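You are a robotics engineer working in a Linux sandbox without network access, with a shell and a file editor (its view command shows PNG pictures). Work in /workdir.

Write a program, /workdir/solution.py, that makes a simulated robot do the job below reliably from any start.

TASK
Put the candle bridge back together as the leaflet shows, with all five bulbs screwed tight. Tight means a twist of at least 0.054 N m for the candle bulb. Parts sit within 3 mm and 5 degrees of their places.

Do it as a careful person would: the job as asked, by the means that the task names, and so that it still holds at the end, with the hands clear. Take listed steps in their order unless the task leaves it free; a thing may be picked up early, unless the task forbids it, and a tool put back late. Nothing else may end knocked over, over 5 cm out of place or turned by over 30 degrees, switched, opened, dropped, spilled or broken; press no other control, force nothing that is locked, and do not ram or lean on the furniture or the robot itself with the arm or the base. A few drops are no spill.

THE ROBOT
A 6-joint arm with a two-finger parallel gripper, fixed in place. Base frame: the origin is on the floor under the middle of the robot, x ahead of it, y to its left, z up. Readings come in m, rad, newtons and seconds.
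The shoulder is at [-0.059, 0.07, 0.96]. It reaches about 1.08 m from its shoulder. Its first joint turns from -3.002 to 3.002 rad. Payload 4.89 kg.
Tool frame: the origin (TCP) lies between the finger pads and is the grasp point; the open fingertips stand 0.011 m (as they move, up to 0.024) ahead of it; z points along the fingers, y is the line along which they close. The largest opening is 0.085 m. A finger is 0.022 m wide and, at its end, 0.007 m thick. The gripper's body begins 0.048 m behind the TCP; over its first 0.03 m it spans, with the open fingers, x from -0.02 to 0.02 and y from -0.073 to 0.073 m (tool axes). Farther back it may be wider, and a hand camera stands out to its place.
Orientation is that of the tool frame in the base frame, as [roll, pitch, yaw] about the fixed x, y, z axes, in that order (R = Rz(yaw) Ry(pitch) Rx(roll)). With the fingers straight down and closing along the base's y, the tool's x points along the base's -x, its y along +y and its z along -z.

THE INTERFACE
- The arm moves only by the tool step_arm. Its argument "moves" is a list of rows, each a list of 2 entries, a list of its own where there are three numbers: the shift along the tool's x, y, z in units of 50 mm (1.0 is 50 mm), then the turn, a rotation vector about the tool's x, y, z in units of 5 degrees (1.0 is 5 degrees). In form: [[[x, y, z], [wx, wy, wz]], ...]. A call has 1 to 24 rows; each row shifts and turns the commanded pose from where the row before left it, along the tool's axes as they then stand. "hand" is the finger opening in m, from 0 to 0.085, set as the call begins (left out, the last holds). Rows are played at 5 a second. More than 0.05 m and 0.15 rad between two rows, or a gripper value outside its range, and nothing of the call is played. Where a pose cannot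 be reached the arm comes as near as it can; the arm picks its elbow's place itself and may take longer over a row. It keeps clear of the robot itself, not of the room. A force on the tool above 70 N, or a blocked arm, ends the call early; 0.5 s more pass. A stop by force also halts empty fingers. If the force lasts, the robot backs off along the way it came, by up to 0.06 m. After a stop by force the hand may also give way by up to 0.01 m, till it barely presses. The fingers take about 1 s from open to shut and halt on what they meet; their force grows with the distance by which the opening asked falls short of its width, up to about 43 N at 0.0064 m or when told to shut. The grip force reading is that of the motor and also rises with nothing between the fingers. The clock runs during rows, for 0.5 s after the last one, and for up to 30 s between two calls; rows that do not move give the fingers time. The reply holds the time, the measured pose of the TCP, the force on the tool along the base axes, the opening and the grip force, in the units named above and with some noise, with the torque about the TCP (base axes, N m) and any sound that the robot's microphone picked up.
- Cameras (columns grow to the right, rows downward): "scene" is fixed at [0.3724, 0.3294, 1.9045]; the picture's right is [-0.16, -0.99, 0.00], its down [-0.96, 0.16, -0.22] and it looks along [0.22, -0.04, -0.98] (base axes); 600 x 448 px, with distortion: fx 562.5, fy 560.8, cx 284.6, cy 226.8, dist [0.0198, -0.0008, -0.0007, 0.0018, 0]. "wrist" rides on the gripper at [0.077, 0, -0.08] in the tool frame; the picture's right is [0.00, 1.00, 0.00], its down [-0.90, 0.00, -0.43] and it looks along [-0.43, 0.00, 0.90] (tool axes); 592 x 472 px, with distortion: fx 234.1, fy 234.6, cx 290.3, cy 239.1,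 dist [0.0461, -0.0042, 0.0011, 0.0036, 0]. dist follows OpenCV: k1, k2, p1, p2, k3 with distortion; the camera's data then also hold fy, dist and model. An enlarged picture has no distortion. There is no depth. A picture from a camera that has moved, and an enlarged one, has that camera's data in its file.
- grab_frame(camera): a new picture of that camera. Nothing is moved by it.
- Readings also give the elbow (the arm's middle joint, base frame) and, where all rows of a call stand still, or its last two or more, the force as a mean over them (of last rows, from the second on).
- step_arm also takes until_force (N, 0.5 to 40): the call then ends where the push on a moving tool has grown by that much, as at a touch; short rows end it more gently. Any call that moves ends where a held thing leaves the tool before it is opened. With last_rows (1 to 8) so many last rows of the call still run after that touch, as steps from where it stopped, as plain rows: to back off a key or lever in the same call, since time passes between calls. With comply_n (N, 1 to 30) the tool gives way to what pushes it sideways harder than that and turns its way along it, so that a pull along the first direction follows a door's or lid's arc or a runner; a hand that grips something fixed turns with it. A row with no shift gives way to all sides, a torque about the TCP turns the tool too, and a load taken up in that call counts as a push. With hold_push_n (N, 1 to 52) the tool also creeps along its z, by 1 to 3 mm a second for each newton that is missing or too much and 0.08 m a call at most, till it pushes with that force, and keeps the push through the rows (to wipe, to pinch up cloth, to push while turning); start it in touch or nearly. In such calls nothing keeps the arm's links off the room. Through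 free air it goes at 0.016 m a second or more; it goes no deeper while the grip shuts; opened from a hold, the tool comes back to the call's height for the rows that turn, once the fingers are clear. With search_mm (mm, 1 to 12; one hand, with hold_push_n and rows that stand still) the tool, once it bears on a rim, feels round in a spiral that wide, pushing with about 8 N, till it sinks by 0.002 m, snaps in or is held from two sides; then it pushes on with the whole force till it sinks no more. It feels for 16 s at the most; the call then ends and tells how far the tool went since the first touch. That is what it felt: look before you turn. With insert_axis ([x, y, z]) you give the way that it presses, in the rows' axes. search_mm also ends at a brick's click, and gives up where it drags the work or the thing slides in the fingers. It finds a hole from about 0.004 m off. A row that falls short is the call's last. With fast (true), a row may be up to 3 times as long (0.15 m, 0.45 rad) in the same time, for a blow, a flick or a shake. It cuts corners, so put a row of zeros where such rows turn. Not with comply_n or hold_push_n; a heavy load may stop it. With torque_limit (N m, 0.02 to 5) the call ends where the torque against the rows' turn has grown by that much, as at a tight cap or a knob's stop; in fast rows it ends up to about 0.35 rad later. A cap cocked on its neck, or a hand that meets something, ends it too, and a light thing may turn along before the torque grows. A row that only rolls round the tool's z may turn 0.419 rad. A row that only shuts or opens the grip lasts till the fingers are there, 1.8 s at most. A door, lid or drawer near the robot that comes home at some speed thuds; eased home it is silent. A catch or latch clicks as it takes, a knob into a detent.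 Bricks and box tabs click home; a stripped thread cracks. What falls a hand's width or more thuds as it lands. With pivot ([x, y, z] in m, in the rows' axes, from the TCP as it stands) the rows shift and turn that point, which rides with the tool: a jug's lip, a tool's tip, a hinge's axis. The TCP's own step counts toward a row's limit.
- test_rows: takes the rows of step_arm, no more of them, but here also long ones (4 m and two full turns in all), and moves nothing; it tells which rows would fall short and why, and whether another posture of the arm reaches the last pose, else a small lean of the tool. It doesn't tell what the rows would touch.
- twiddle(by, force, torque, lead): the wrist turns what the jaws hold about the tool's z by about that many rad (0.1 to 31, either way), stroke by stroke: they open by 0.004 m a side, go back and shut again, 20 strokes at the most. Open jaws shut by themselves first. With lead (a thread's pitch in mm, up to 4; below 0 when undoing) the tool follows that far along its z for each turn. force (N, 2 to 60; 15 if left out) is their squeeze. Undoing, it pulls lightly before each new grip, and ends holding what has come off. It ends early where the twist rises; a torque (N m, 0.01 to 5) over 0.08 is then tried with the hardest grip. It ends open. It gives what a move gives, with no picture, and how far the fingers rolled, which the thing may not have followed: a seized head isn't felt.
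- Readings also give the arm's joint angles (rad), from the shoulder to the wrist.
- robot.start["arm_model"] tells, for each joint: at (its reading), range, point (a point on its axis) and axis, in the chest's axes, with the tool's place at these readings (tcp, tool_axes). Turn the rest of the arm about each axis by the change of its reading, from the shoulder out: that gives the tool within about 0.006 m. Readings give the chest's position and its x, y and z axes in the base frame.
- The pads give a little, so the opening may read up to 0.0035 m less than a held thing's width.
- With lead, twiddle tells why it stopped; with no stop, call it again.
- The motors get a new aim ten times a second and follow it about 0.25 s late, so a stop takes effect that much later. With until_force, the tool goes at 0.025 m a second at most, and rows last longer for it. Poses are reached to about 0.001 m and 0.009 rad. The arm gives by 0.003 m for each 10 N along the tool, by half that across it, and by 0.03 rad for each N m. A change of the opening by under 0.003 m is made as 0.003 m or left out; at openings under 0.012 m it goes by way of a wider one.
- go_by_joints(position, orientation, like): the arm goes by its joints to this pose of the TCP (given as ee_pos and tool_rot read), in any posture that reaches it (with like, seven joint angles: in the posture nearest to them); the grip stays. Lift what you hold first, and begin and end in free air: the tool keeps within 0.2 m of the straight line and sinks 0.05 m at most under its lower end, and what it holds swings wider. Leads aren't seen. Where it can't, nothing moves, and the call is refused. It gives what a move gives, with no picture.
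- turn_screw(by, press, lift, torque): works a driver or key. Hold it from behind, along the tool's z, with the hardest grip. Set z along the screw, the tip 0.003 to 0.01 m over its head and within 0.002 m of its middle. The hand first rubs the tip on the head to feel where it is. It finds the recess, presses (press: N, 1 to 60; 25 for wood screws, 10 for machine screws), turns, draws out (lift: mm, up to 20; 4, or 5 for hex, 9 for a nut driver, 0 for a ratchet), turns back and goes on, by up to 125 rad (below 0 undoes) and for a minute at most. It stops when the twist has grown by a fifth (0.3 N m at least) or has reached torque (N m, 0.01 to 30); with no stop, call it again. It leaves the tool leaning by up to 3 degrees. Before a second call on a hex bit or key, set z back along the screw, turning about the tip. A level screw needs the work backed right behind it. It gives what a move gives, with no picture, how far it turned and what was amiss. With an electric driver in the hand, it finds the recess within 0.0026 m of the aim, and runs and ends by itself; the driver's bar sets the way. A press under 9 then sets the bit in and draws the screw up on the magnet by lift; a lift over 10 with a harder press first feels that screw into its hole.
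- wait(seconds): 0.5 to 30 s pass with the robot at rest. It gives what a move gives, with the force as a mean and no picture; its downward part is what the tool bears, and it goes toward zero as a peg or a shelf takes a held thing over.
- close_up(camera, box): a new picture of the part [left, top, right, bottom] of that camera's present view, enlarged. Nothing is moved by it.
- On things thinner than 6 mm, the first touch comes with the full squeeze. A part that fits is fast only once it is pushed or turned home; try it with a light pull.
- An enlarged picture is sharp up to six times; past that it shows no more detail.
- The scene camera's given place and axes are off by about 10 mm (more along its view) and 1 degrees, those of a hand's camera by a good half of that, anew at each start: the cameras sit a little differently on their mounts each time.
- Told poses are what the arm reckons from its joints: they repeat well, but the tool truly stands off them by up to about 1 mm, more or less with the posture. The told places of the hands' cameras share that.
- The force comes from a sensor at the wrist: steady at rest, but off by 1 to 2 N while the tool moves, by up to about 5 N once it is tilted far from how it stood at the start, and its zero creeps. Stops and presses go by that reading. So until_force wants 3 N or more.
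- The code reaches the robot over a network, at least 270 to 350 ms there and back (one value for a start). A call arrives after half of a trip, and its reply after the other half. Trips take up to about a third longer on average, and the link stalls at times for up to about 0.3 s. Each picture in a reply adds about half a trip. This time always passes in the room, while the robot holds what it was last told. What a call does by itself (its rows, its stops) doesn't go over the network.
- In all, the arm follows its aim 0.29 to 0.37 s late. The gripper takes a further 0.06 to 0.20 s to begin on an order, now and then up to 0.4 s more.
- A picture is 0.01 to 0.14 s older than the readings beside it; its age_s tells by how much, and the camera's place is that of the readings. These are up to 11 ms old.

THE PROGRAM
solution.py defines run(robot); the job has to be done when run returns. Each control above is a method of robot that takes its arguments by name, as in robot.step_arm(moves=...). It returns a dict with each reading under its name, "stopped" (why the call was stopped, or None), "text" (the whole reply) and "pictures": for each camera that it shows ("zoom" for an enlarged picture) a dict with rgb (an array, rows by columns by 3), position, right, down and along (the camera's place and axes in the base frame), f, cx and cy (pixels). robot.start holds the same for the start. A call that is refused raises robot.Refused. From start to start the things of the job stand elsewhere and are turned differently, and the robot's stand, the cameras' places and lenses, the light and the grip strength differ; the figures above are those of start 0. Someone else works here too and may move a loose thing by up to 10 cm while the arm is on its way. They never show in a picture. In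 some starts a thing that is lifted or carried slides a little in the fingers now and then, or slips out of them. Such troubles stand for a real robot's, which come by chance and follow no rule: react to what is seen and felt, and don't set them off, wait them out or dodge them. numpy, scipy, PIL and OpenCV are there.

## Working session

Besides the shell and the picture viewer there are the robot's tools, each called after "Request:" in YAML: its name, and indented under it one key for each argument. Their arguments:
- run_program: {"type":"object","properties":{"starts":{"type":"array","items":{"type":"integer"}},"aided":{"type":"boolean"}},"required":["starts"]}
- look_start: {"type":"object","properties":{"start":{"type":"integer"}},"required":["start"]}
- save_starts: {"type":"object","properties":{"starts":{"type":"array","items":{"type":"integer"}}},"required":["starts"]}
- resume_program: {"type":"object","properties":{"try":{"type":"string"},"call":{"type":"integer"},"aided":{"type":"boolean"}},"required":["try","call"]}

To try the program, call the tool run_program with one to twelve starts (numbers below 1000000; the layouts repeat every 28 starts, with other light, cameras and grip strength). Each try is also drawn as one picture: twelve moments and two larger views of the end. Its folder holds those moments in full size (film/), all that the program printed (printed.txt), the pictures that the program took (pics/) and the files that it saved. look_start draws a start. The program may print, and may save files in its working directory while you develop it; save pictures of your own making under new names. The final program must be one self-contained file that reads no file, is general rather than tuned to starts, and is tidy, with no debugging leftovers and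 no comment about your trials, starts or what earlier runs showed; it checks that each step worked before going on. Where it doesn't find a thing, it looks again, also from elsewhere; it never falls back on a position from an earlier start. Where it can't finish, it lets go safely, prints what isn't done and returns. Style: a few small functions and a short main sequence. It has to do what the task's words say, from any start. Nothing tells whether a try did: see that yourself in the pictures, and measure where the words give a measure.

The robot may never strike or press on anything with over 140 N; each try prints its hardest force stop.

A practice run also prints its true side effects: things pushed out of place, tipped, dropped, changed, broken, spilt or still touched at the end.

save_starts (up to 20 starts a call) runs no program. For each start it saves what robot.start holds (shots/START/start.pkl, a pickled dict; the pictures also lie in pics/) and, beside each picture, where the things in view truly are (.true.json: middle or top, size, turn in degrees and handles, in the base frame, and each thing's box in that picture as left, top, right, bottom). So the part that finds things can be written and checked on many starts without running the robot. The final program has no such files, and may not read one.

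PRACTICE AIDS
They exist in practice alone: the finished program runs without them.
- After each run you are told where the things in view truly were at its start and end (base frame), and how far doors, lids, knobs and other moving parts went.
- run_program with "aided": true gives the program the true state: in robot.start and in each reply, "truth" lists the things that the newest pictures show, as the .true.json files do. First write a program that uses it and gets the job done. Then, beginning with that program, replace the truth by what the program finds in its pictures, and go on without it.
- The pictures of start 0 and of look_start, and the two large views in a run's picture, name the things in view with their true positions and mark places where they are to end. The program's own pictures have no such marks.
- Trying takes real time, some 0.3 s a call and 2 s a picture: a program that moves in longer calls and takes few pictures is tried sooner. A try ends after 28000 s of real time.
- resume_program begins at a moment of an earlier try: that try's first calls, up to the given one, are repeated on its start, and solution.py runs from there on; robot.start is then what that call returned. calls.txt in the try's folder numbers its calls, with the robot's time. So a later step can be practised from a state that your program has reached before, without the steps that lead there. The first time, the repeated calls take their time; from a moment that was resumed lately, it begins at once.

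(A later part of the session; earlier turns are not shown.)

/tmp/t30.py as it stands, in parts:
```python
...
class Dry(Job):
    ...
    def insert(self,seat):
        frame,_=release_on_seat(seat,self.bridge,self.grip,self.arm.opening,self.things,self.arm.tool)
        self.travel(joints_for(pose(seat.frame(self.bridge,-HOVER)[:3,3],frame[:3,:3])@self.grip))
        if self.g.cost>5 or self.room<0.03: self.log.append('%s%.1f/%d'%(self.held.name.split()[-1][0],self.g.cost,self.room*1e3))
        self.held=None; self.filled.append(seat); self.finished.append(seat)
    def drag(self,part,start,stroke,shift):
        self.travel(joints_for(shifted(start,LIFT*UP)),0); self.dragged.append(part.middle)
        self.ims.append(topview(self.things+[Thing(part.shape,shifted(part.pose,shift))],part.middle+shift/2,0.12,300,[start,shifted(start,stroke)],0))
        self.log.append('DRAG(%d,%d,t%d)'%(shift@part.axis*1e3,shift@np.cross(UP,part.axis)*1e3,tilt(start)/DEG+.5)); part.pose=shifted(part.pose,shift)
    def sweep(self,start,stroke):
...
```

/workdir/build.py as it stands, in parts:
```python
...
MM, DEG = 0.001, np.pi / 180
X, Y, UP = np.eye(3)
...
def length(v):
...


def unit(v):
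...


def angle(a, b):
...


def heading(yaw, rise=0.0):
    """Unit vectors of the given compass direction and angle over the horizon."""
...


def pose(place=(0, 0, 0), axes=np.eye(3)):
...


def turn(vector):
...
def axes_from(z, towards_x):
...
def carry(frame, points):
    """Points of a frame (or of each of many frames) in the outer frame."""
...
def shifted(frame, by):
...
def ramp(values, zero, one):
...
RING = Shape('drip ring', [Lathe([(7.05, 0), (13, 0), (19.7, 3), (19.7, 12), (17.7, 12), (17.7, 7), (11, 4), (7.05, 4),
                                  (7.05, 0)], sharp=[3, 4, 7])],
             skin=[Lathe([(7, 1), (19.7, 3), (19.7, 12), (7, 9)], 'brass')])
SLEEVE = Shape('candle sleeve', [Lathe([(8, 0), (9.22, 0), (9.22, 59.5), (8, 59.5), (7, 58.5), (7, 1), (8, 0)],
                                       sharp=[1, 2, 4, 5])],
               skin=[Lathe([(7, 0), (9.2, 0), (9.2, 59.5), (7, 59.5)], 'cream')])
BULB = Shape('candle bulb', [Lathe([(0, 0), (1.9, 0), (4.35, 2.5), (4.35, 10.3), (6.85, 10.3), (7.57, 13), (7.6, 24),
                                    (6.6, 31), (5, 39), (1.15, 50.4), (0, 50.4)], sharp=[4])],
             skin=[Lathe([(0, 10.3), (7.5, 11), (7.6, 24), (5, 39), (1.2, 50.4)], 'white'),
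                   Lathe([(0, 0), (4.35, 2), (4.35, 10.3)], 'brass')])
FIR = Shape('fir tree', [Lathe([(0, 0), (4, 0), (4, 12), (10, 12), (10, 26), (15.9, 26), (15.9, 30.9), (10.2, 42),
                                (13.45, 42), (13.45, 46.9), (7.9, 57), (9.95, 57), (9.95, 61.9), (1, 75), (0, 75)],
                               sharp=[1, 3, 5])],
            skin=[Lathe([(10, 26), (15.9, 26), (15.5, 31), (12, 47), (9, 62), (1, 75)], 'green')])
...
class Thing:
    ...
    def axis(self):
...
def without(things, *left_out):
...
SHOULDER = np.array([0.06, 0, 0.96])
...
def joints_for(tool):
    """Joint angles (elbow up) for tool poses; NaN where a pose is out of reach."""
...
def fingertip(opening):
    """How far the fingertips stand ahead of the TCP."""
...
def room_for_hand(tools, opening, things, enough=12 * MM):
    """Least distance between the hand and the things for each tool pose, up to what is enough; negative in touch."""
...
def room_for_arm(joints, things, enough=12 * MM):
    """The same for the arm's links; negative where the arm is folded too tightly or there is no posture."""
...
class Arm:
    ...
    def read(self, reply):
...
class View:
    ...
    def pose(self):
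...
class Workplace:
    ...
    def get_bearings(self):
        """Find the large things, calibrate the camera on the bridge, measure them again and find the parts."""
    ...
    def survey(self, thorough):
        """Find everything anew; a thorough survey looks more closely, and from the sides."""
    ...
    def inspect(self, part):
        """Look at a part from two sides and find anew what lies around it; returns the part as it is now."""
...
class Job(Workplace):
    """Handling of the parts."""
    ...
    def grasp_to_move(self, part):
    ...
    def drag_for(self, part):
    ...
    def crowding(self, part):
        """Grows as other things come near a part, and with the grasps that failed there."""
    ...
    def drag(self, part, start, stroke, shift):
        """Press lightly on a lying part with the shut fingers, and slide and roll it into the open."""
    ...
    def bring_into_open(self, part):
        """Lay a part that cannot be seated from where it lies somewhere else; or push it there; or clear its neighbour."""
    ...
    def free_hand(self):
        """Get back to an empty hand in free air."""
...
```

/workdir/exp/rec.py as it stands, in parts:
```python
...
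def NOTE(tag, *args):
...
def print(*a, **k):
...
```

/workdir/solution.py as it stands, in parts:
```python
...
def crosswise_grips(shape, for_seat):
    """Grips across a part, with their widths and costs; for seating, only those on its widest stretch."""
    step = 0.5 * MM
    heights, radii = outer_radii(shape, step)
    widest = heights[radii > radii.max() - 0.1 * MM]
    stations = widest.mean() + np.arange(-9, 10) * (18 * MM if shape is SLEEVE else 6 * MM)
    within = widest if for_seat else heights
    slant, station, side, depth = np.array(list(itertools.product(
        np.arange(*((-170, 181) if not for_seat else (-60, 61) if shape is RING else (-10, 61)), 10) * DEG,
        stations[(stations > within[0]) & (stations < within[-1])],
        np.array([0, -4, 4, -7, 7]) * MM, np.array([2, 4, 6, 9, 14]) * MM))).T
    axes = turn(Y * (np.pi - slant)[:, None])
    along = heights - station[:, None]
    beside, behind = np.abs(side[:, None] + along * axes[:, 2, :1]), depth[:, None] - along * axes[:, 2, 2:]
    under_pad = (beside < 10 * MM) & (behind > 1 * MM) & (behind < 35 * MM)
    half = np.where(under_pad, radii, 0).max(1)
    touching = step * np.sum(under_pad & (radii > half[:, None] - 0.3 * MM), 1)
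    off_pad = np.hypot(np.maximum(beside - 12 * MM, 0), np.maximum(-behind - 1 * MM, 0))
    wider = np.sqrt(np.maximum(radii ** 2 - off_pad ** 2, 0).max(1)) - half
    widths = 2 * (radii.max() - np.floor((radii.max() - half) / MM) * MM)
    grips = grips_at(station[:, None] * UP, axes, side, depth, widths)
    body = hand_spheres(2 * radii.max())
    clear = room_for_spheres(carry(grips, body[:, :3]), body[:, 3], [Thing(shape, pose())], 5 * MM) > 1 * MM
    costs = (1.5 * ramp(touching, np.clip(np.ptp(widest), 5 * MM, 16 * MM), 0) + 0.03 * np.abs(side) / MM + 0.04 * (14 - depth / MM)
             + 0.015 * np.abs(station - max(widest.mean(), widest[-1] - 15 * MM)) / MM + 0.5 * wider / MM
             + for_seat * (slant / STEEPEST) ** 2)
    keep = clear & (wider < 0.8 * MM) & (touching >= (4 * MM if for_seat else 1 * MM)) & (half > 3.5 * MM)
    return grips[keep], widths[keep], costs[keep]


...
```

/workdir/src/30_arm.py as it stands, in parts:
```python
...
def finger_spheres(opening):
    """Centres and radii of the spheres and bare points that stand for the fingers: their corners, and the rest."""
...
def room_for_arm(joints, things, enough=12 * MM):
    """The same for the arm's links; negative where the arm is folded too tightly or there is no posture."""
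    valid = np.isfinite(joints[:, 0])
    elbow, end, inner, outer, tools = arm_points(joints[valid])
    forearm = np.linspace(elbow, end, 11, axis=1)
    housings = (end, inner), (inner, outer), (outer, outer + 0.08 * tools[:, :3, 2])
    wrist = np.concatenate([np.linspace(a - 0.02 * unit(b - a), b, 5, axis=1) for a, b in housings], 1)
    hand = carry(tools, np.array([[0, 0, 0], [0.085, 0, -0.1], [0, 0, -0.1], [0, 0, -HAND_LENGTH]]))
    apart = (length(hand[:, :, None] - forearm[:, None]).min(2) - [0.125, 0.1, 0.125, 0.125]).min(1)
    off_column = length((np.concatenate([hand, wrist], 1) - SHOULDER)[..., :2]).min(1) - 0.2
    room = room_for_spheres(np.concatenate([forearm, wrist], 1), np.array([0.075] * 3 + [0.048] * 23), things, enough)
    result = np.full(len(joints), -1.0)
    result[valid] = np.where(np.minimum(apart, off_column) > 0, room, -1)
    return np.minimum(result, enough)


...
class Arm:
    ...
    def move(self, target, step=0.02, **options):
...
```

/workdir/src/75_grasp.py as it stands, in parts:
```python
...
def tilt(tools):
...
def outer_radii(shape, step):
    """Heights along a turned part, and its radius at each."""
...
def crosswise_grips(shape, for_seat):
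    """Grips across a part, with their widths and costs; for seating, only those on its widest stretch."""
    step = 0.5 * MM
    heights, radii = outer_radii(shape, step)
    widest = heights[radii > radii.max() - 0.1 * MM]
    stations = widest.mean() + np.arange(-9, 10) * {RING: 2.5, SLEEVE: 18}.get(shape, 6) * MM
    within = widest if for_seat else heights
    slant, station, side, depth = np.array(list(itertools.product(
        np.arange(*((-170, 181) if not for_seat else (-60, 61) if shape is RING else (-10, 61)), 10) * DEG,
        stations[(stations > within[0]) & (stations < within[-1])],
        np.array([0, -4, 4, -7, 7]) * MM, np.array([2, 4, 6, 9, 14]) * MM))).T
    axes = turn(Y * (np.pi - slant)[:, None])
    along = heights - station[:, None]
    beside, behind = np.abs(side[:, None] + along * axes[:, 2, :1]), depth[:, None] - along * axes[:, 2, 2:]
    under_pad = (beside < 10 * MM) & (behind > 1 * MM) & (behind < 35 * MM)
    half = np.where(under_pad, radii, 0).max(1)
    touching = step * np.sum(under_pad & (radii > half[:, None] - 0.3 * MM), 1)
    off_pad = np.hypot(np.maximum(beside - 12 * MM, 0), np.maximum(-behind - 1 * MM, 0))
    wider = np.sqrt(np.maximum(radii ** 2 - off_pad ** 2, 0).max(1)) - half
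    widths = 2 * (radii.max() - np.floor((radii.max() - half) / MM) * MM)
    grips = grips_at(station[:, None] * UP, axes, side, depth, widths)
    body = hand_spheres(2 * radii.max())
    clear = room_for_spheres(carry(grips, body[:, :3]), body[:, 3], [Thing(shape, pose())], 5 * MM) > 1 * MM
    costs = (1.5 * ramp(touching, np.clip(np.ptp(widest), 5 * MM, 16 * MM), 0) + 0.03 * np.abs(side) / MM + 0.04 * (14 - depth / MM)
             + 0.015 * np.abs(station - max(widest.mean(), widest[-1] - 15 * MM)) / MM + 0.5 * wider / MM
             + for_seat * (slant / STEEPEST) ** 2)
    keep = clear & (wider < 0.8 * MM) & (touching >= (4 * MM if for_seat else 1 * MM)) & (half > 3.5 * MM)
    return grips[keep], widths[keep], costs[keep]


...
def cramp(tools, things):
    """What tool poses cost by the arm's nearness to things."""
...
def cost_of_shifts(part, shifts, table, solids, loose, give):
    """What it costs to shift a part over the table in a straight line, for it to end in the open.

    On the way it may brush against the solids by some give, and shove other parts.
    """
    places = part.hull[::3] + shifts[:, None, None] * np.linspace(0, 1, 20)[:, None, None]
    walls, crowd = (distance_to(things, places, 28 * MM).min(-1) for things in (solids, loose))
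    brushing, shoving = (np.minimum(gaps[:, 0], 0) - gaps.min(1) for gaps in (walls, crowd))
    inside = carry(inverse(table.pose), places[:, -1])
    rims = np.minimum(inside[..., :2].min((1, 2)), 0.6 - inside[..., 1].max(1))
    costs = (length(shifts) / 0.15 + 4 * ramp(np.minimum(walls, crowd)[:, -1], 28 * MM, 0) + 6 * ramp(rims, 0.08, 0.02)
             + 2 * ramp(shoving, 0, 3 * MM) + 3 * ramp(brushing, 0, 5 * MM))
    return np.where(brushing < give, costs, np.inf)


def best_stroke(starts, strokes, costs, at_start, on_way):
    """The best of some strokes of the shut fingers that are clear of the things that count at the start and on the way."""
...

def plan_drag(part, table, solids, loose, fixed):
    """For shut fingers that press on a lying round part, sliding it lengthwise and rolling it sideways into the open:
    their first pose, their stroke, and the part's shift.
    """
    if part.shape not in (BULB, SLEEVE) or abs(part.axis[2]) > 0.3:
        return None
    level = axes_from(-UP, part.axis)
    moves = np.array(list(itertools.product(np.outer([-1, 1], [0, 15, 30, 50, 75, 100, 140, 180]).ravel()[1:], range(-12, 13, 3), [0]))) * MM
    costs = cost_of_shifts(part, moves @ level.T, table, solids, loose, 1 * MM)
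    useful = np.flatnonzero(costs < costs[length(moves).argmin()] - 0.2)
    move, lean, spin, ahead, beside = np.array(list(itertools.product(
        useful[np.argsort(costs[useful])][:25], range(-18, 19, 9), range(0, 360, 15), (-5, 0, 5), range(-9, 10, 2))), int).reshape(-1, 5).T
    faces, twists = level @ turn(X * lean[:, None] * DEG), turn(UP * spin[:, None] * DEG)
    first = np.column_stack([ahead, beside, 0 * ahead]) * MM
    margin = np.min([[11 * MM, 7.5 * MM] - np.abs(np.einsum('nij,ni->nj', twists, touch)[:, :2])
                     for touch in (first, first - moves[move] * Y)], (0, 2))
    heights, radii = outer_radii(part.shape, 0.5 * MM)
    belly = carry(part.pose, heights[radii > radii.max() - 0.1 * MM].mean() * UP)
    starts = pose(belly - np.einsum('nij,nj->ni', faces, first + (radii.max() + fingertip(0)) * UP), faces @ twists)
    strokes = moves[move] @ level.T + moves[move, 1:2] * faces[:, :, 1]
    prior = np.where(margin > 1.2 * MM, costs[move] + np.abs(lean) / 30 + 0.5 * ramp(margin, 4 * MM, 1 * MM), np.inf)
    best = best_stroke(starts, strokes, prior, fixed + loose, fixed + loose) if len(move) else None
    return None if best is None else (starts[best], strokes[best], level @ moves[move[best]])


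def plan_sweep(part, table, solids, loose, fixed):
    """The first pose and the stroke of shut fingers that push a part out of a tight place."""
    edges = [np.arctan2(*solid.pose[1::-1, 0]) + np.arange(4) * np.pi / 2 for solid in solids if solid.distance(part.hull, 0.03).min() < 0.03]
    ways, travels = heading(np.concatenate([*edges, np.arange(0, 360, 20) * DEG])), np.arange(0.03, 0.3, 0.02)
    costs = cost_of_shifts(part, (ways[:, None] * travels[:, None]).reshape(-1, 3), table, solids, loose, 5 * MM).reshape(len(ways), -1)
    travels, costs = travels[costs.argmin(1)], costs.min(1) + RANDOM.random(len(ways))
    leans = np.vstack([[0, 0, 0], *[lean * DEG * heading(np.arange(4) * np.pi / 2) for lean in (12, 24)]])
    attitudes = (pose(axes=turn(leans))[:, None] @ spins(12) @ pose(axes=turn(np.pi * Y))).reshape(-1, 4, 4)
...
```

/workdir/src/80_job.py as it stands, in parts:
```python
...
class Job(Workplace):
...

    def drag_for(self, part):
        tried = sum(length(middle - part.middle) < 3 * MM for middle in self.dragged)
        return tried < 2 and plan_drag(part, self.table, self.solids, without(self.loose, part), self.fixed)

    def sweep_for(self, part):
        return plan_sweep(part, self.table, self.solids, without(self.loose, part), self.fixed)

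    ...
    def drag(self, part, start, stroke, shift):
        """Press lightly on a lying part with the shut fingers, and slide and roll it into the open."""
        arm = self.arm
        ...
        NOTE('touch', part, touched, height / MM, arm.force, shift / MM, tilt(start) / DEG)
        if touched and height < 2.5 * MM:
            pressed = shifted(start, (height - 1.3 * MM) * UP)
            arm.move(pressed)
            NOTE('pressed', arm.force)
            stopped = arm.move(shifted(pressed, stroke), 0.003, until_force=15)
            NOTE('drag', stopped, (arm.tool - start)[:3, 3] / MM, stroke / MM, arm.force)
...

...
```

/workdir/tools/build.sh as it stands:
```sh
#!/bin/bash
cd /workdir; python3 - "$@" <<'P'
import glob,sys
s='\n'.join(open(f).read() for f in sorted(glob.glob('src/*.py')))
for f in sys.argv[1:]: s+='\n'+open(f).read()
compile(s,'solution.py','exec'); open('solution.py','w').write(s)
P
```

View /tmp/a.png

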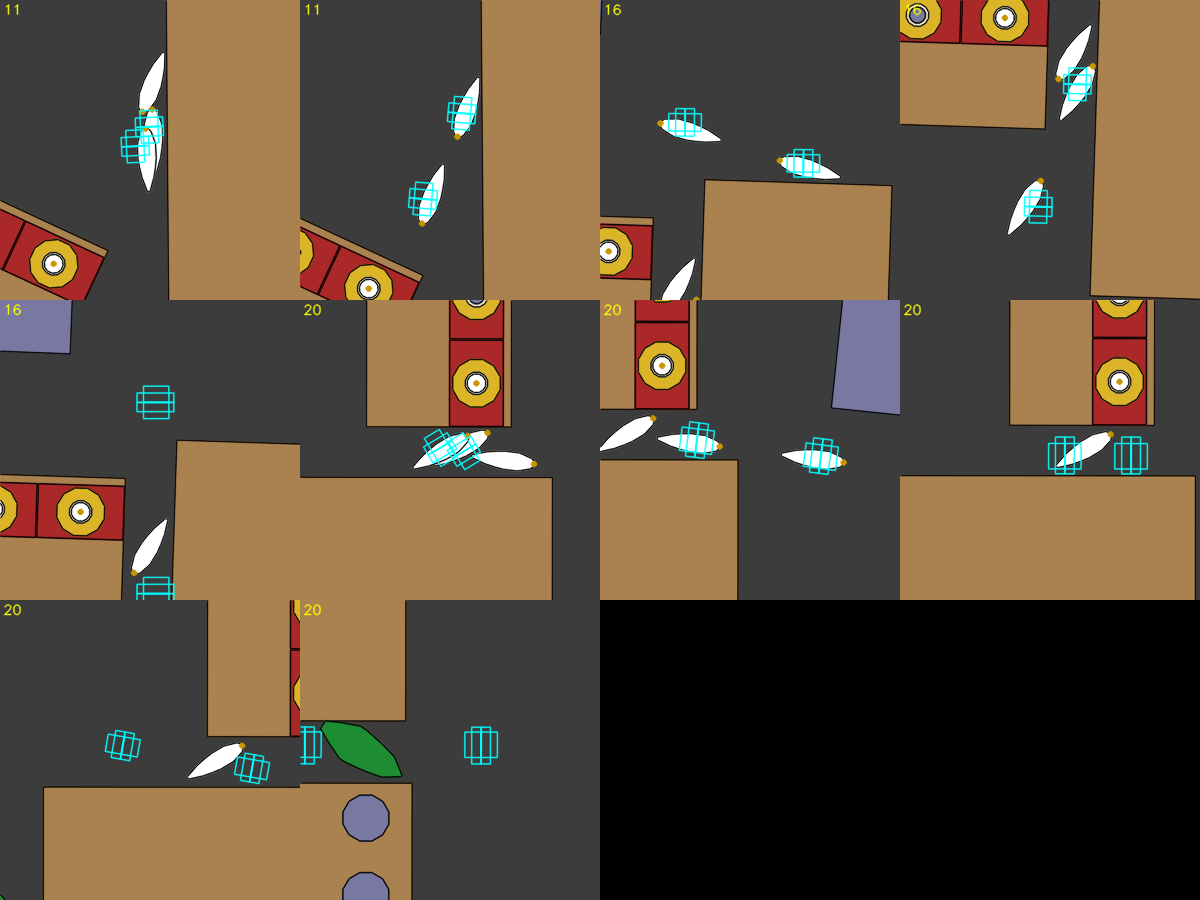

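```bash
cd /workdir; python3 - <<'P'
p='src/75_grasp.py'; s=open(p).read()
old=s[s.index("    costs = (length(shifts) / 0.15"):s.index("    return np.where(brushing")]
new='''    room = np.minimum(walls, crowd)[:, -1]
    costs = (length(shifts) / 0.2 + 3 * ramp(room, 28 * MM, 0) + 2 * ramp(room, 20 * MM, 15 * MM) + 6 * ramp(rims, 0.08, 0.02)
             + 2 * ramp(shoving, 0, 3 * MM) + 3 * ramp(brushing, 0, 5 * MM))
'''
s=s.replace(old,new); open(p,'w').write(s)
P
cat > exp/e14.py <<'P'
def main(robot):
    job = Job(robot); job.get_bearings(); arm = job.arm
    far = [p for p in job.loose if p.shape is RING and length((p.middle - SHOULDER)[:2]) > 1.03]
    if far:
        for k, (d, z) in enumerate([(15, 12), (12, 6)]):
            ring = job.inspect(far[0] if k == 0 else ring)
            out = unit((ring.middle - SHOULDER) * [1, 1, 0]); yaw = np.arctan2(out[1], out[0])
            axes = axes_from(heading(yaw - 5 * DEG, (33 - 90) * DEG), UP) @ turn(UP * (90 - 30 * k) * DEG)
            corners = np.array([[x, y, fingertip(0)] for x in (-0.011, 0.011) for y in (-0.0075, 0.0075)]) @ axes.T
            low = corners[corners[:, 2] < corners[:, 2].min() + 1e-4].mean(0)
            start = pose(ring.pose[:3, 3] - d * MM * out + z * MM * UP - low, axes)
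            NOTE('room', room_for_arm(joints_for(start[None]), job.things, 0.05) / MM, room_for_hand(start[None], 0, without(job.things, ring)) / MM, joints_for(start))
            old = ring.middle; job.drag(ring, start, -0.02 * out, -0.02 * out)
            ring = job.inspect(ring); NOTE('moved', (ring.middle - old) / MM, -20 * out)
        return
    for k in range(7):
        hard = [p for p in job.loose if p.shape in (BULB, FIR) and job.crowding(p) > -0.2 and not job.grasp_to_move(p)]
        NOTE('hard', hard)
        if not hard: break
        part = next((p for p in hard if job.drag_for(p)), hard[0])
        try:
            part = job.inspect(part); job.bring_into_open(part)
            if part in job.loose: want = part.middle; new = job.inspect(part); NOTE('off', (new.middle - want) / MM, angle(new.axis, part.axis) / DEG)
        except Trouble as t:
            print(t); job.free_hand(); job.survey(False)
run = main
P
tools/build.sh exp/e14.py exp/rec.py
```

```text
(no output)
```

Request:
run_program:
  starts: [11,16,20,17]

```text
start 11: the program ran to its end; ended at 237 s after 77 calls; force stops 0; side effects: none; picture: runs/031_start11/film.png
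truly, at the start (base frame, m): candle bridge middle [0.491, 0.244, 0.821], turned -115.0 degrees; drip ring middle [0.672, 0.192, 0.746], turned -174.0 degrees; candle sleeve middle [0.713, 0.582, 0.77], turned 43.0 degrees; drip ring middle [0.497, 0.721, 0.746], turned 90.0 degrees; candle sleeve middle [0.402, 0.539, 0.77], turned 9.0 degrees; drip ring middle [0.424, 0.632, 0.746], turned -58.0 degrees; candle sleeve middle [0.599, 0.548, 0.782], turned 135.0 degrees; drip ring middle [0.724, 0.649, 0.746], turned -105.0 degrees; candle sleeve middle [0.608, 0.653, 0.77], turned -122.0 degrees; drip ring middle [0.54, 0.654, 0.746], turned 173.0 degrees; candle sleeve middle [0.439, 0.515, 0.782], turned 6.0 degrees; fir tree middle [0.651, -0.167, 0.764], turned 1.0 degrees; toadstool middle [0.485, -0.152, 0.768], turned -91.0 degrees; fir tree middle [0.389, -0.125, 0.777], turned -173.0 degrees; candle bulb middle [0.556, 0.024, 0.748], turned -178.0 degrees; candle bulb middle [0.668, 0.107, 0.748], turned 112.0 degrees
truly, at the end (base frame, m): candle bridge middle [0.491, 0.244, 0.821], turned -115.0 degrees; drip ring middle [0.672, 0.192, 0.746], turned -174.0 degrees; candle sleeve middle [0.713, 0.582, 0.77], turned 43.0 degrees; drip ring middle [0.497, 0.721, 0.746], turned 90.0 degrees; candle sleeve middle [0.402, 0.539, 0.77], turned 9.0 degrees; drip ring middle [0.424, 0.632, 0.746], turned -58.0 degrees; candle sleeve middle [0.599, 0.548, 0.782], turned 135.0 degrees; drip ring middle [0.724, 0.649, 0.746], turned -105.0 degrees; candle sleeve middle [0.608, 0.653, 0.77], turned -122.0 degrees; drip ring middle [0.54, 0.654, 0.746], turned 173.0 degrees; candle sleeve middle [0.439, 0.515, 0.782], turned 6.0 degrees; fir tree middle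 [0.651, -0.167, 0.764], turned 1.0 degrees; toadstool middle [0.485, -0.152, 0.768], turned -91.0 degrees; fir tree middle [0.389, -0.125, 0.777], turned -173.0 degrees; candle bulb middle [0.543, 0.026, 0.747], turned 92.0 degrees; candle bulb middle [0.668, 0.107, 0.748], turned 112.0 degrees
real 192 cpu 49 calls 77

start 16: the program ran to its end; ended at 427 s after 133 calls; force stops 0; side effects: none; picture: runs/031_start16/film.png
truly, at the start (base frame, m): candle bridge middle [0.659, 0.125, 0.821], turned -92.0 degrees; drip ring middle [0.478, 0.126, 0.746], turned -18.0 degrees; candle sleeve middle [0.5, 0.259, 0.77], turned 110.0 degrees; drip ring middle [0.662, 0.493, 0.758], turned 152.0 degrees; candle sleeve middle [0.684, 0.323, 0.763], turned 165.0 degrees; drip ring middle [0.744, 0.374, 0.753], turned 126.0 degrees; candle sleeve middle [0.765, 0.26, 0.77], turned 55.0 degrees; drip ring middle [0.502, 0.318, 0.746], turned -68.0 degrees; candle sleeve middle [0.781, 0.319, 0.77], turned -72.0 degrees; drip ring middle [0.869, 0.483, 0.746], turned 79.0 degrees; candle sleeve middle [0.616, 0.368, 0.782], turned -166.0 degrees; fir tree middle [0.568, -0.25, 0.777], turned -171.0 degrees; toadstool middle [0.55, 0.142, 0.768], turned -76.0 degrees; fir tree middle [0.439, 0.026, 0.777], turned -63.0 degrees; candle bulb middle [0.779, -0.067, 0.748], turned 104.0 degrees; candle bulb middle [0.531, 0.066, 0.748], turned -2.0 degrees
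truly, at the end (base frame, m): candle bridge middle [0.659, 0.125, 0.821], turned -92.0 degrees; drip ring middle [0.478, 0.126, 0.746], turned -18.0 degrees; candle sleeve middle [0.5, 0.259, 0.77], turned 110.0 degrees; drip ring middle [0.662, 0.493, 0.758], turned 152.0 degrees; candle sleeve middle [0.684, 0.323, 0.763], turned 165.0 degrees; drip ring middle [0.744, 0.374, 0.753], turned 126.0 degrees; candle sleeve middle [0.765, 0.26, 0.77], turned 55.0 degrees; drip ring middle [0.502, 0.318, 0.746], turned -68.0 degrees; candle sleeve middle [0.781, 0.319, 0.77], turned -72.0 degrees; drip ring middle [0.869, 0.483, 0.746], turned 79.0 degrees; candle sleeve middle [0.616, 0.368, 0.782], turned -166.0 degrees; fir tree middle [0.568, -0.251, 0.777], turned -170.0 degrees; toadstool middle [0.55, 0.142, 0.768], turned -76.0 degrees; fir tree middle [0.439, 0.026, 0.777], turned -63.0 degrees; candle bulb middle [0.779, -0.067, 0.748], turned 104.0 degrees; candle bulb middle [0.531, 0.066, 0.748], turned -2.0 degrees
real 332 cpu 84 calls 133

start 20: the program ran to its end; ended at 595 s after 189 calls; force stops 0; side effects: none; picture: runs/031_start20/film.png
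truly, at the start (base frame, m): candle bridge middle [0.23, 0.645, 0.821], turned 180.0 degrees; drip ring middle [0.661, 0.749, 0.746], turned 15.0 degrees; candle sleeve middle [0.434, 0.772, 0.782], turned -157.0 degrees; drip ring middle [0.243, 0.864, 0.746], turned 11.0 degrees; candle sleeve middle [0.654, 0.554, 0.77], turned 138.0 degrees; drip ring middle [0.435, 0.542, 0.758], turned 147.0 degrees; candle sleeve middle [0.441, 0.882, 0.77], turned -67.0 degrees; drip ring middle [0.342, 0.797, 0.746], turned -41.0 degrees; candle sleeve middle [0.38, 0.505, 0.77], turned -89.0 degrees; drip ring middle [0.251, 0.525, 0.746], turned 67.0 degrees; candle sleeve middle [0.609, 0.531, 0.77], turned -127.0 degrees; fir tree middle [-0.085, 0.878, 0.777], turned -57.0 degrees; toadstool middle [0.269, 0.799, 0.768], turned 135.0 degrees; fir tree middle [-0.159, 0.59, 0.755], turned 4.0 degrees; candle bulb middle [0.029, 0.594, 0.748], turned 83.0 degrees; candle bulb middle [-0.116, 0.547, 0.748], turned 5.0 degrees
truly, at the end (base frame, m): candle bridge middle [0.23, 0.645, 0.821], turned -180.0 degrees; drip ring middle [0.661, 0.749, 0.746], turned 15.0 degrees; candle sleeve middle [0.434, 0.772, 0.782], turned -157.0 degrees; drip ring middle [0.243, 0.864, 0.746], turned 11.0 degrees; candle sleeve middle [0.654, 0.554, 0.77], turned 138.0 degrees; drip ring middle [0.435, 0.542, 0.758], turned 147.0 degrees; candle sleeve middle [0.441, 0.882, 0.77], turned -67.0 degrees; drip ring middle [0.342, 0.797, 0.746], turned -41.0 degrees; candle sleeve middle [0.38, 0.505, 0.77], turned -89.0 degrees; drip ring middle [0.251, 0.525, 0.746], turned 67.0 degrees; candle sleeve middle [0.609, 0.531, 0.77], turned -127.0 degrees; fir tree middle [-0.085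, 0.878, 0.777], turned -57.0 degrees; toadstool middle [0.269, 0.799, 0.768], turned 135.0 degrees; fir tree middle [-0.162, 0.461, 0.755], turned -148.0 degrees; candle bulb middle [0.016, 0.542, 0.747], turned 166.0 degrees; candle bulb middle [-0.116, 0.547, 0.748], turned 5.0 degrees
the candle bulb is not where it was
the candle bulb is not where it was
real 466 cpu 131 calls 189

start 17: the program ran to its end; ended at 105 s after 37 calls; force stops 0; side effects: none; picture: runs/031_start17/film.png
truly, at the start (base frame, m): candle bridge middle [0.755, 0.23, 0.821], turned -90.0 degrees; drip ring middle [0.645, 0.433, 0.755], turned 167.0 degrees; candle sleeve middle [0.673, 0.637, 0.77], turned -122.0 degrees; drip ring middle [0.85, 0.574, 0.758], turned -75.0 degrees; candle sleeve middle [0.712, 0.503, 0.782], turned 172.0 degrees; drip ring middle [0.922, 0.622, 0.746], turned 6.0 degrees; candle sleeve middle [0.521, 0.537, 0.77], turned -69.0 degrees; drip ring middle [0.599, 0.278, 0.746], turned -74.0 degrees; candle sleeve middle [0.88, 0.376, 0.77], turned 116.0 degrees; drip ring middle [0.866, 0.512, 0.754], turned -83.0 degrees; candle sleeve middle [0.539, 0.631, 0.77], turned 9.0 degrees; fir tree middle [0.542, 0.077, 0.777], turned 90.0 degrees; toadstool middle [0.538, -0.137, 0.768], turned 159.0 degrees; fir tree middle [0.6, 0.119, 0.777], turned 58.0 degrees; candle bulb middle [0.862, -0.012, 0.748], turned -109.0 degrees; candle bulb middle [0.856, 0.054, 0.748], turned -136.0 degrees
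truly, at the end (base frame, m): candle bridge middle [0.755, 0.23, 0.821], turned -90.0 degrees; drip ring middle [0.645, 0.433, 0.755], turned 167.0 degrees; candle sleeve middle [0.673, 0.637, 0.77], turned -122.0 degrees; drip ring middle [0.85, 0.574, 0.758], turned -75.0 degrees; candle sleeve middle [0.712, 0.503, 0.782], turned 172.0 degrees; drip ring middle [0.922, 0.622, 0.746], turned 6.0 degrees; candle sleeve middle [0.521, 0.537, 0.77], turned -69.0 degrees; drip ring middle [0.599, 0.278, 0.746], turned -74.0 degrees; candle sleeve middle [0.88, 0.376, 0.77], turned 116.0 degrees; drip ring middle [0.866, 0.512, 0.754], turned -83.0 degrees; candle sleeve middle [0.539, 0.631, 0.77], turned 9.0 degrees; fir tree middle [0.542, 0.077, 0.777], turned 90.0 degrees; toadstool middle [0.538, -0.137, 0.768], turned 159.0 degrees; fir tree middle [0.6, 0.119, 0.777], turned 58.0 degrees; candle bulb middle [0.862, -0.012, 0.748], turned -109.0 degrees; candle bulb middle [0.834, -0.155, 0.748], turned -21.0 degrees
Traceback (most recent call last):
  File "solution.py", line 2151, in run
    try: main(_Counted(robot))
         ~~~~^^^^^^^^^^^^^^^^^
  File "solution.py", line 2079, in main
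    old = ring.middle; job.drag(ring, start, -0.02 * out, -0.02 * out)
                       ~~~~~~~~^^^^^^^^^^^^^^^^^^^^^^^^^^^^^^^^^^^^^^^
  File "solution.py", line 1842, in drag
    self.travel(joints_for(shifted(start, LIFT * UP)), 0)
    ~~~~~~~~~~~^^^^^^^^^^^^^^^^^^^^^^^^^^^^^^^^^^^^^^^^^^
  File "solution.py", line 1534, in travel
    rows = route(arm.joints, goal, max(arm.opening, opening or 0), self.things, load)
  File "solution.py", line 1119, in route
    raise Trouble('no clear way for the arm')
<run_path>.Trouble: no clear way for the arm
real 90 cpu 21 calls 37
```

```bash
cd /workdir; for s in 11 16 20 17; do echo == $s; grep -vE " (large|boards|hole|pre|survey) " runs/031_start$s/notes.txt | sed 's/inspect <[^>]*>/inspect/' | cut -c1-175; done
```

```text
== 11
v14 c33 hard [<bulb [558  24 747] t89> <bulb [605  25 747] t90>]
v16 c37 inspect [<bulb [602  26 747] t88> <bulb [556  23 748] t90>] []
v16 c39 touch <bulb [556  23 748] t90> stopped in row 12: FORCE -0.54 (0.30 0.70 0.10) (-15.13 2.22 0.00) 0.00
v16 c40 pressed (0.00 0.20 2.40)
v16 c41 drag None (-14.19 4.78 -1.14) (-15.29 5.22 0.00) (2.90 -0.20 4.60)
v18 c47 inspect [<bulb [603  26 748] t90> <bulb [542  26 748] t90>] []
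v18 c47 off (0.50 0.54 -0.27) 0.60
v18 c47 hard [<bulb [603  26 748] t90>]
v20 c51 inspect [<bulb [543  26 748] t90> <bulb [603  26 748] t90>] []
v20 c53 touch <bulb [603  26 748] t90> stopped in row 11: FORCE -0.73 (-0.20 0.80 0.80) (-68.13 33.58 0.00) 18.00
v20 c54 pressed (-0.40 1.00 3.00)
v20 c56 drag None (-65.48 44.75 -6.33) (-64.76 44.49 -3.71) (-0.10 0.00 0.20)
v22 c62 inspect [<bulb [603  26 747] t90> <bulb [542  27 747] t90>] []
v22 c62 off (7.72 -32.72 -0.60) 160.11
v22 c62 hard [<bulb [603  26 747] t90>]
v24 c66 inspect [<bulb [603  25 747] t91> <bulb [542  26 748] t90>] []
v24 c69 touch <bulb [603  25 747] t91> stopped in row 12: FORCE -0.74 (0.40 0.70 0.40) (1.59 5.79 0.00) 0.00
v24 c70 pressed (0.80 1.30 3.70)
v24 c71 drag None (3.10 11.20 -0.34) (3.18 11.57 0.00) (-1.50 0.30 7.70)
v26 c77 inspect [<bulb [611  51 747] t90> <bulb [542  26 747] t90>] []
v26 c77 off (5.99 20.92 0.18) 0.77
v26 c77 hard []
== 16
v14 c33 hard [<bulb [624 -73 748] t88> <bulb [657 -71 748] t89> <bulb [ 750 -177  747] t90>]
v16 c37 inspect [<bulb [624 -73 748] t90> <bulb [657 -71 748] t90>] []
v16 c40 touch <bulb [624 -73 748] t90> stopped in row 13: FORCE -0.62 (-0.40 -0.20 1.10) (-91.71 41.64 0.00) 0.00
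v16 c41 pressed (-2.20 0.90 3.20)
v16 c43 drag None (-97.23 31.35 -1.72) (-97.94 31.38 0.00) (-0.70 0.40 -0.20)
v18 c49 inspect [<bulb [601 -66 747] t89>] []
v18 c49 off (68.02 -34.46 -0.26) 0.41
v18 c49 hard [<bulb [ 750 -177  747] t90> <bulb [657 -71 748] t90>]
v20 c53 inspect [<bulb [ 750 -177  747] t90>] []
v20 c56 touch <bulb [ 750 -177  747] t90> stopped in row 12: FORCE -0.61 (-0.50 0.50 1.30) (19.67 25.63 0.00) 18.00
v20 c57 pressed (0.00 0.90 3.30)
v20 c58 drag None (30.81 23.52 -7.01) (30.66 22.54 -3.71) (0.00 0.00 0.20)
v22 c64 inspect [<bulb [ 747 -174  748] t90>] []
v22 c64 off (-22.88 -23.82 0.43) 8.60
v22 c64 hard [<bulb [657 -71 748] t90>]
v24 c68 inspect [<bulb [656 -71 748] t90> <bulb [600 -66 748] t89>] []
v24 c72 sweep None (-113.65 3.63 -0.17) (-112.94 3.72 0.00) (-0.80 1.30 -0.80)
v32 c90 hard [<bulb [565 -83 747] t91> <bulb [524 -79 747] t90>]
v34 c94 inspect [<bulb [524 -79 747] t89> <bulb [565 -83 747] t96>] []
v34 c96 touch <bulb [565 -83 747] t96> stopped in row 13: FORCE -1.39 (-1.10 0.10 0.40) (0.77 2.90 0.00) 0.00
v34 c97 pressed (-1.40 0.60 2.40)
v34 c98 drag None (2.04 6.63 -1.29) (1.54 5.80 0.00) (-2.40 1.50 6.90)
v36 c104 inspect [<bulb [566 -79 748] t90> <bulb [524 -79 748] t89>] []
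v36 c104 off (-0.56 0.33 0.53) 6.31
v36 c104 hard [<bulb [566 -79 748] t90> <bulb [524 -79 748] t89>]
v38 c108 inspect [<bulb [524 -79 748] t89> <bulb [566 -79 747] t90>] []
v38 c110 touch <bulb [566 -79 747] t90> stopped in row 12: FORCE -0.93 (-1.00 0.50 0.10) (1.68 5.76 0.00) 0.00
v38 c111 pressed (-2.00 0.40 1.90)
v38 c112 drag None (3.65 12.32 -0.53) (3.36 11.52 0.00) (-0.20 1.20 6.60)
v40 c118 inspect [<bulb [567 -71 748] t90> <bulb [524 -79 748] t89>] []
v40 c118 off (-0.44 1.67 0.16) 0.52
v40 c118 hard [<bulb [524 -79 748] t89>]
v42 c122 inspect [<bulb [524 -80 747] t90> <bulb [567 -71 747] t90>] []
v42 c125 touch <bulb [524 -80 747] t90> stopped in row 12: FORCE -0.45 (-0.90 0.40 -0.20) (-13.33 7.50 0.00) 0.00
v42 c126 pressed (-1.70 0.50 2.40)
v42 c127 drag None (-11.14 9.16 -0.35) (-12.41 10.35 0.00) (1.30 -1.80 6.30)
v44 c133 inspect [<bulb [567 -72 747] t90> <bulb [514 -72 748] t90>] []
v44 c133 off (2.37 0.83 0.61) 0.32
v44 c133 hard []
== 20
v14 c33 hard [<tree [-159  590  754] t98> <bulb [ 28 594 748] t90> <bulb [ 37 628 747] t89>]
v16 c37 inspect [<bulb [ 28 594 747] t90> <bulb [ 37 628 747] t90>] []
v16 c39 touch <bulb [ 28 594 747] t90> stopped in row 12: FORCE -0.70 (0.60 0.80 1.10) (-12.93 -99.16 0.00) 9.00
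v16 c40 pressed (0.50 0.60 3.30)
v16 c42 drag None (-12.71 -98.44 -1.00) (-12.93 -99.16 0.00) (0.30 0.80 -0.10)
v18 c48 inspect [] []
v18 c48 PRINT the candle bulb is not where it was
v26 c64 hard [<tree [-159  590  753] t99> <bulb [ 26 585 747] t90> <bulb [ 37 628 746] t89>]
v28 c68 inspect [<bulb [ 27 585 747] t89> <bulb [ 37 628 747] t90>] []
v28 c71 touch <bulb [ 27 585 747] t89> stopped in row 12: FORCE -1.03 (0.00 0.30 0.90) (-12.48 -99.22 0.00) 9.00
v28 c72 pressed (0.30 2.00 2.80)
v28 c74 drag None (-12.92 -98.63 -1.63) (-12.48 -99.22 0.00) (0.50 0.90 0.00)
v30 c80 inspect [] []
v30 c80 PRINT the candle bulb is not where it was
v38 c96 hard [<tree [-160  590  754] t99> <bulb [ 36 628 748] t89>]
v40 c100 inspect [<bulb [ 37 628 747] t89> <bulb [ 25 565 747] t88>] []
v40 c102 touch <bulb [ 37 628 747] t89> stopped in row 12: FORCE -0.14 (0.60 0.60 0.70) (-2.59 -1.51 0.00) 0.00
v40 c103 pressed (0.50 -0.70 3.00)
v40 c104 drag None (-4.41 -2.05 -0.54) (-5.18 -3.02 0.00) (0.40 2.30 5.10)
v42 c110 inspect [<bulb [ 35 627 747] t90> <bulb [ 24 565 747] t90>] []
v42 c110 off (0.21 -0.51 -0.10) 0.25
v42 c110 hard [<tree [-160  590  754] t99> <bulb [ 35 627 747] t90>]
v44 c114 inspect [<tree [-159  589  754] t98> <bulb [-117  546  747] t90>] []
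v44 c120 sweep None (-23.89 -138.50 -0.03) (-24.48 -138.86 0.00) (0.30 -0.50 0.20)
v52 c138 hard [<bulb [ 35 627 747] t86>]
v54 c142 inspect [<bulb [ 35 627 747] t90> <bulb [ 24 565 747] t90>] []
v54 c145 sweep None (-8.20 -44.62 0.62) (-7.81 -44.32 0.00) (0.00 0.60 0.40)
v62 c163 hard [<bulb [ 37 594 746] t90>]
v64 c167 inspect [<bulb [ 36 594 747] t90> <bulb [ 24 565 747] t90>] []
v64 c171 sweep None (-0.23 -104.59 -0.41) (-0.21 -105.00 0.00) (-0.10 1.00 0.30)
v72 c189 hard []
== 17
v16 c37 inspect [<ring [922 622 745] t0>] []
v16 c37 room (-1000.00) (11.77) (nan nan nan nan nan nan)
v16 c37 CRASH Traceback (most recent call last):
  File "solution.py", line 2151, in run
    try: main(_Counted(robot))
         ~~~~^^^^^^^^^^^^^^^^^
  File "solution.py", l
```

```bash
cd /workdir; python3 - <<'P'
p='src/30_arm.py'; s=open(p).read()
s=s.replace("[0.075] * 3 + [0.048] * 23","[0.075] * 3 + [0.054] * 23"); open(p,'w').write(s)
p='src/75_grasp.py'; s=open(p).read()
s=s.replace("{RING: 2.5, SLEEVE: 18}.get(shape, 6) * MM","(18 * MM if shape is SLEEVE else 6 * MM)")
old=s[s.index("def plan_drag"):s.index("def plan_sweep")]
new='''def plan_roll(part, table, solids, loose, fixed):
    """For shut fingers that press on a lying part and roll it off a wall: their first pose, their stroke, and its shift."""
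    level, rolls = axes_from(-UP, part.axis), np.array([0, -3, 3, -5, 5, -7, 7, -10, 10, -14, 14]) * MM
    costs = cost_of_shifts(part, rolls[:, None] * level[:, 1], table, solids, loose, 1 * MM)
    roll, lean, spin, ahead, beside = np.array(list(itertools.product(
        range(len(rolls)), (-8, -4, 0, 4, 8), range(0, 360, 15), (-4, 0, 4), range(-8, 9)))).T
    faces, twists = level @ turn(X * lean[:, None] * DEG), turn(UP * spin[:, None] * DEG)
    touch = np.column_stack([ahead, beside, 0 * ahead]) * MM
    margin = np.min([[11 * MM, 7.5 * MM] - np.abs(np.einsum('nij,ni->nj', twists, spot)[:, :2])
                     for spot in (touch, touch - rolls[roll, None] * Y)], (0, 2))
    heights, radii = outer_radii(part.shape, 0.5 * MM)
    belly = carry(part.pose, heights[radii > radii.max() - 0.1 * MM].mean() * UP)
    starts = pose(belly - np.einsum('nij,nj->ni', faces, touch + (radii.max() + fingertip(0)) * UP), faces @ twists)
    strokes = rolls[roll, None] * (level[:, 1] + faces[:, :, 1])
    useful = (margin > 2 * MM) & (costs[roll] < costs[0] - 0.2) & (abs(part.axis[2]) < 0.3)
    prior = np.where(useful, costs[roll] + np.abs(lean) / 12 + 0.6 * ramp(margin, 5 * MM, 2 * MM), np.inf)
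    best = best_stroke(starts, strokes, prior, fixed + loose, fixed + loose)
    return None if best is None else (starts[best], strokes[best], rolls[roll[best]] * level[:, 1])


def plan_hook(ring, table, solids, loose, fixed):
    """The same for fingers that reach into a ring with one corner and draw it nearer."""
    outward = np.arctan2(*(ring.middle - SHOULDER)[1::-1])
    shifts = (heading(outward + np.arange(120, 241, 20) * DEG) * np.array([20, 35, 60])[:, None, None] * MM).reshape(-1, 3)
    costs = cost_of_shifts(ring, shifts, table, solids, loose, 1 * MM) + 80 * shifts @ heading(outward)
    shift, swing, lean, spin = np.array(list(itertools.product(range(len(shifts)), range(-24, 25, 6), range(20, 46, 2), range(15, 360, 30)))).T
    attitudes = pose(axes=axes_from(heading(outward + swing * DEG, (lean - 90) * DEG), UP) @ turn(UP * spin[:, None] * DEG))
    corners = carry(attitudes, finger_spheres(0)[0][:, :3])
    lowest = corners[np.arange(len(corners)), corners[..., 2].argmin(1)]
    starts = shifted(attitudes, carry(ring.pose, 5 * MM * UP) - 12.5 * MM * heading(outward) - lowest)
    prior = costs[shift] + cramp(starts, fixed + loose) + (0 if ring.axis[2] > 0.95 else np.inf)
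    best = best_stroke(starts, shifts[shift], prior, fixed + loose, fixed + loose)
    return None if best is None else (starts[best], shifts[shift[best]], shifts[shift[best]])


'''
s=s.replace(old,new); open(p,'w').write(s)
p='src/80_job.py'; s=open(p).read()
old=s[s.index("    def drag_for"):s.index("    def sweep_for")]
new='''    def drag_for(self, part):
        plan = {RING: plan_hook, SLEEVE: plan_roll, BULB: plan_roll}.get(part.shape)
        tried = sum(length(middle - part.middle) < 2 * MM for middle in self.dragged)
        return plan and tried < 2 and plan(part, self.table, self.solids, without(self.loose, part), self.fixed)

'''
s=s.replace(old,new)
s=s.replace('"""Press lightly on a lying part with the shut fingers, and slide and roll it into the open."""','"""Press lightly on a part with the shut fingers, and draw or roll it to where it can be taken."""')
s=s.replace("(height - 1.3 * MM)","(height - 0.9 * MM)").replace("stopped = arm.move(shifted(pressed, stroke), 0.003, until_force=15)","stopped = arm.move(shifted(pressed, stroke), 0.002, until_force=15)")
s=s.replace("if touched and height < 2.5 * MM:","if touched and height < 4 * MM:")
open(p,'w').write(s)
s=open('/tmp/t30.py').read()
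s=s.replace("self.log.append('DRAG(%d,%d,t%d)'%(shift@part.axis*1e3,shift@np.cross(UP,part.axis)*1e3,tilt(start)/DEG+.5))","self.log.append('DRAG(%s %d,t%d,r%d)'%(part.shape.name[-4:],length(shift)*1e3+.5,tilt(start)/DEG+.5,room_for_arm(joints_for(start[None]),self.things,0.05)[0]*1e3))").replace("self.room<0.03","self.room<0.02")
open('/tmp/t30.py','w').write(s)
P
export OMP_NUM_THREADS=1; timeout 570 python3 /tmp/t30.py "[17,11,*range(0,11)]" /tmp/a.png & timeout 570 python3 /tmp/t30.py "[16,20,12,13,14,15,18,*range(21,28)]" /tmp/b.png; wait
```

```text
17 21s DRAG(ring 60,t36,r7) Ab1.4 Ab1.2 Ab1.3 Ab5.1 Ab3.7
16 36s DRAG(bulb 5,t0,r50) Ab2.6 SWEEP(candle bulb 93) b5.7/50 DRAG(bulb 5,t0,r41) Ab6.4
11 25s b4.3/16 Ab2.0 DRAG(bulb 5,t0,r50) Ab4.5 Ab1.7
0 14s b5.5/50 Ab1.4 Ab2.4
1 14s Ab3.3 Ab3.1
20 39s r5.2/2 b5.0/13 Ab4.3 SWEEP(candle bulb 121) Ab1.9 DRAG(bulb 3,t0,r20) SWEEP(candle bulb 53) SWEEP(candle bulb 124) SWEEP(fir tree 141)
2 16s Ab2.1 Ab2.6 DRAG(bulb 7,t0,r50) Ab5.0
12 14s Ab4.4 Ab4.3
3 10s Ab3.9
13 13s Ab1.1 SWEEP(candle bulb 173)
4 12s b5.1/10 Ab1.5 Ab5.4
14 12s s3.8/19 b5.3/4 b5.4/9 Ab1.4 Ab1.3
5 15s At2.9 DRAG(bulb 7,t0,r50) b5.5/50
15 13s b5.5/50 Ab2.7 Ab3.7 Ab1.5
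18 10s 
6 12s Ab0.8 Ab0.7
7 10s DRAG(ring 60,t44,r15) b4.9/3
21 12s Ab1.5 Ab1.7
8 15s Ab3.5 Ab2.7
22 16s Ab1.9 Ab3.0 Ab2.0
9 15s Ab1.5 Ab2.8 Ab1.6 t6.4/18
23 16s s6.0/4 Ab1.9 Ab1.7 Ab3.6
10 23s Ab0.8 DRAG(bulb 10,t0,r50) b5.8/50 DRAG(bulb 7,t0,r50) Ab3.6
24 22s Ab1.2 DRAG(bulb 3,t0,r50) Ab3.9 Ab3.8
25 17s b4.2/17 Ab1.3 Ab1.1 Ab2.1
26 18s b6.2/14 Ab1.8 DRAG(bulb 5,t0,r50) Ab6.0
27 20s Ab2.1 Ab2.1 Ab6.1 At1.0
```

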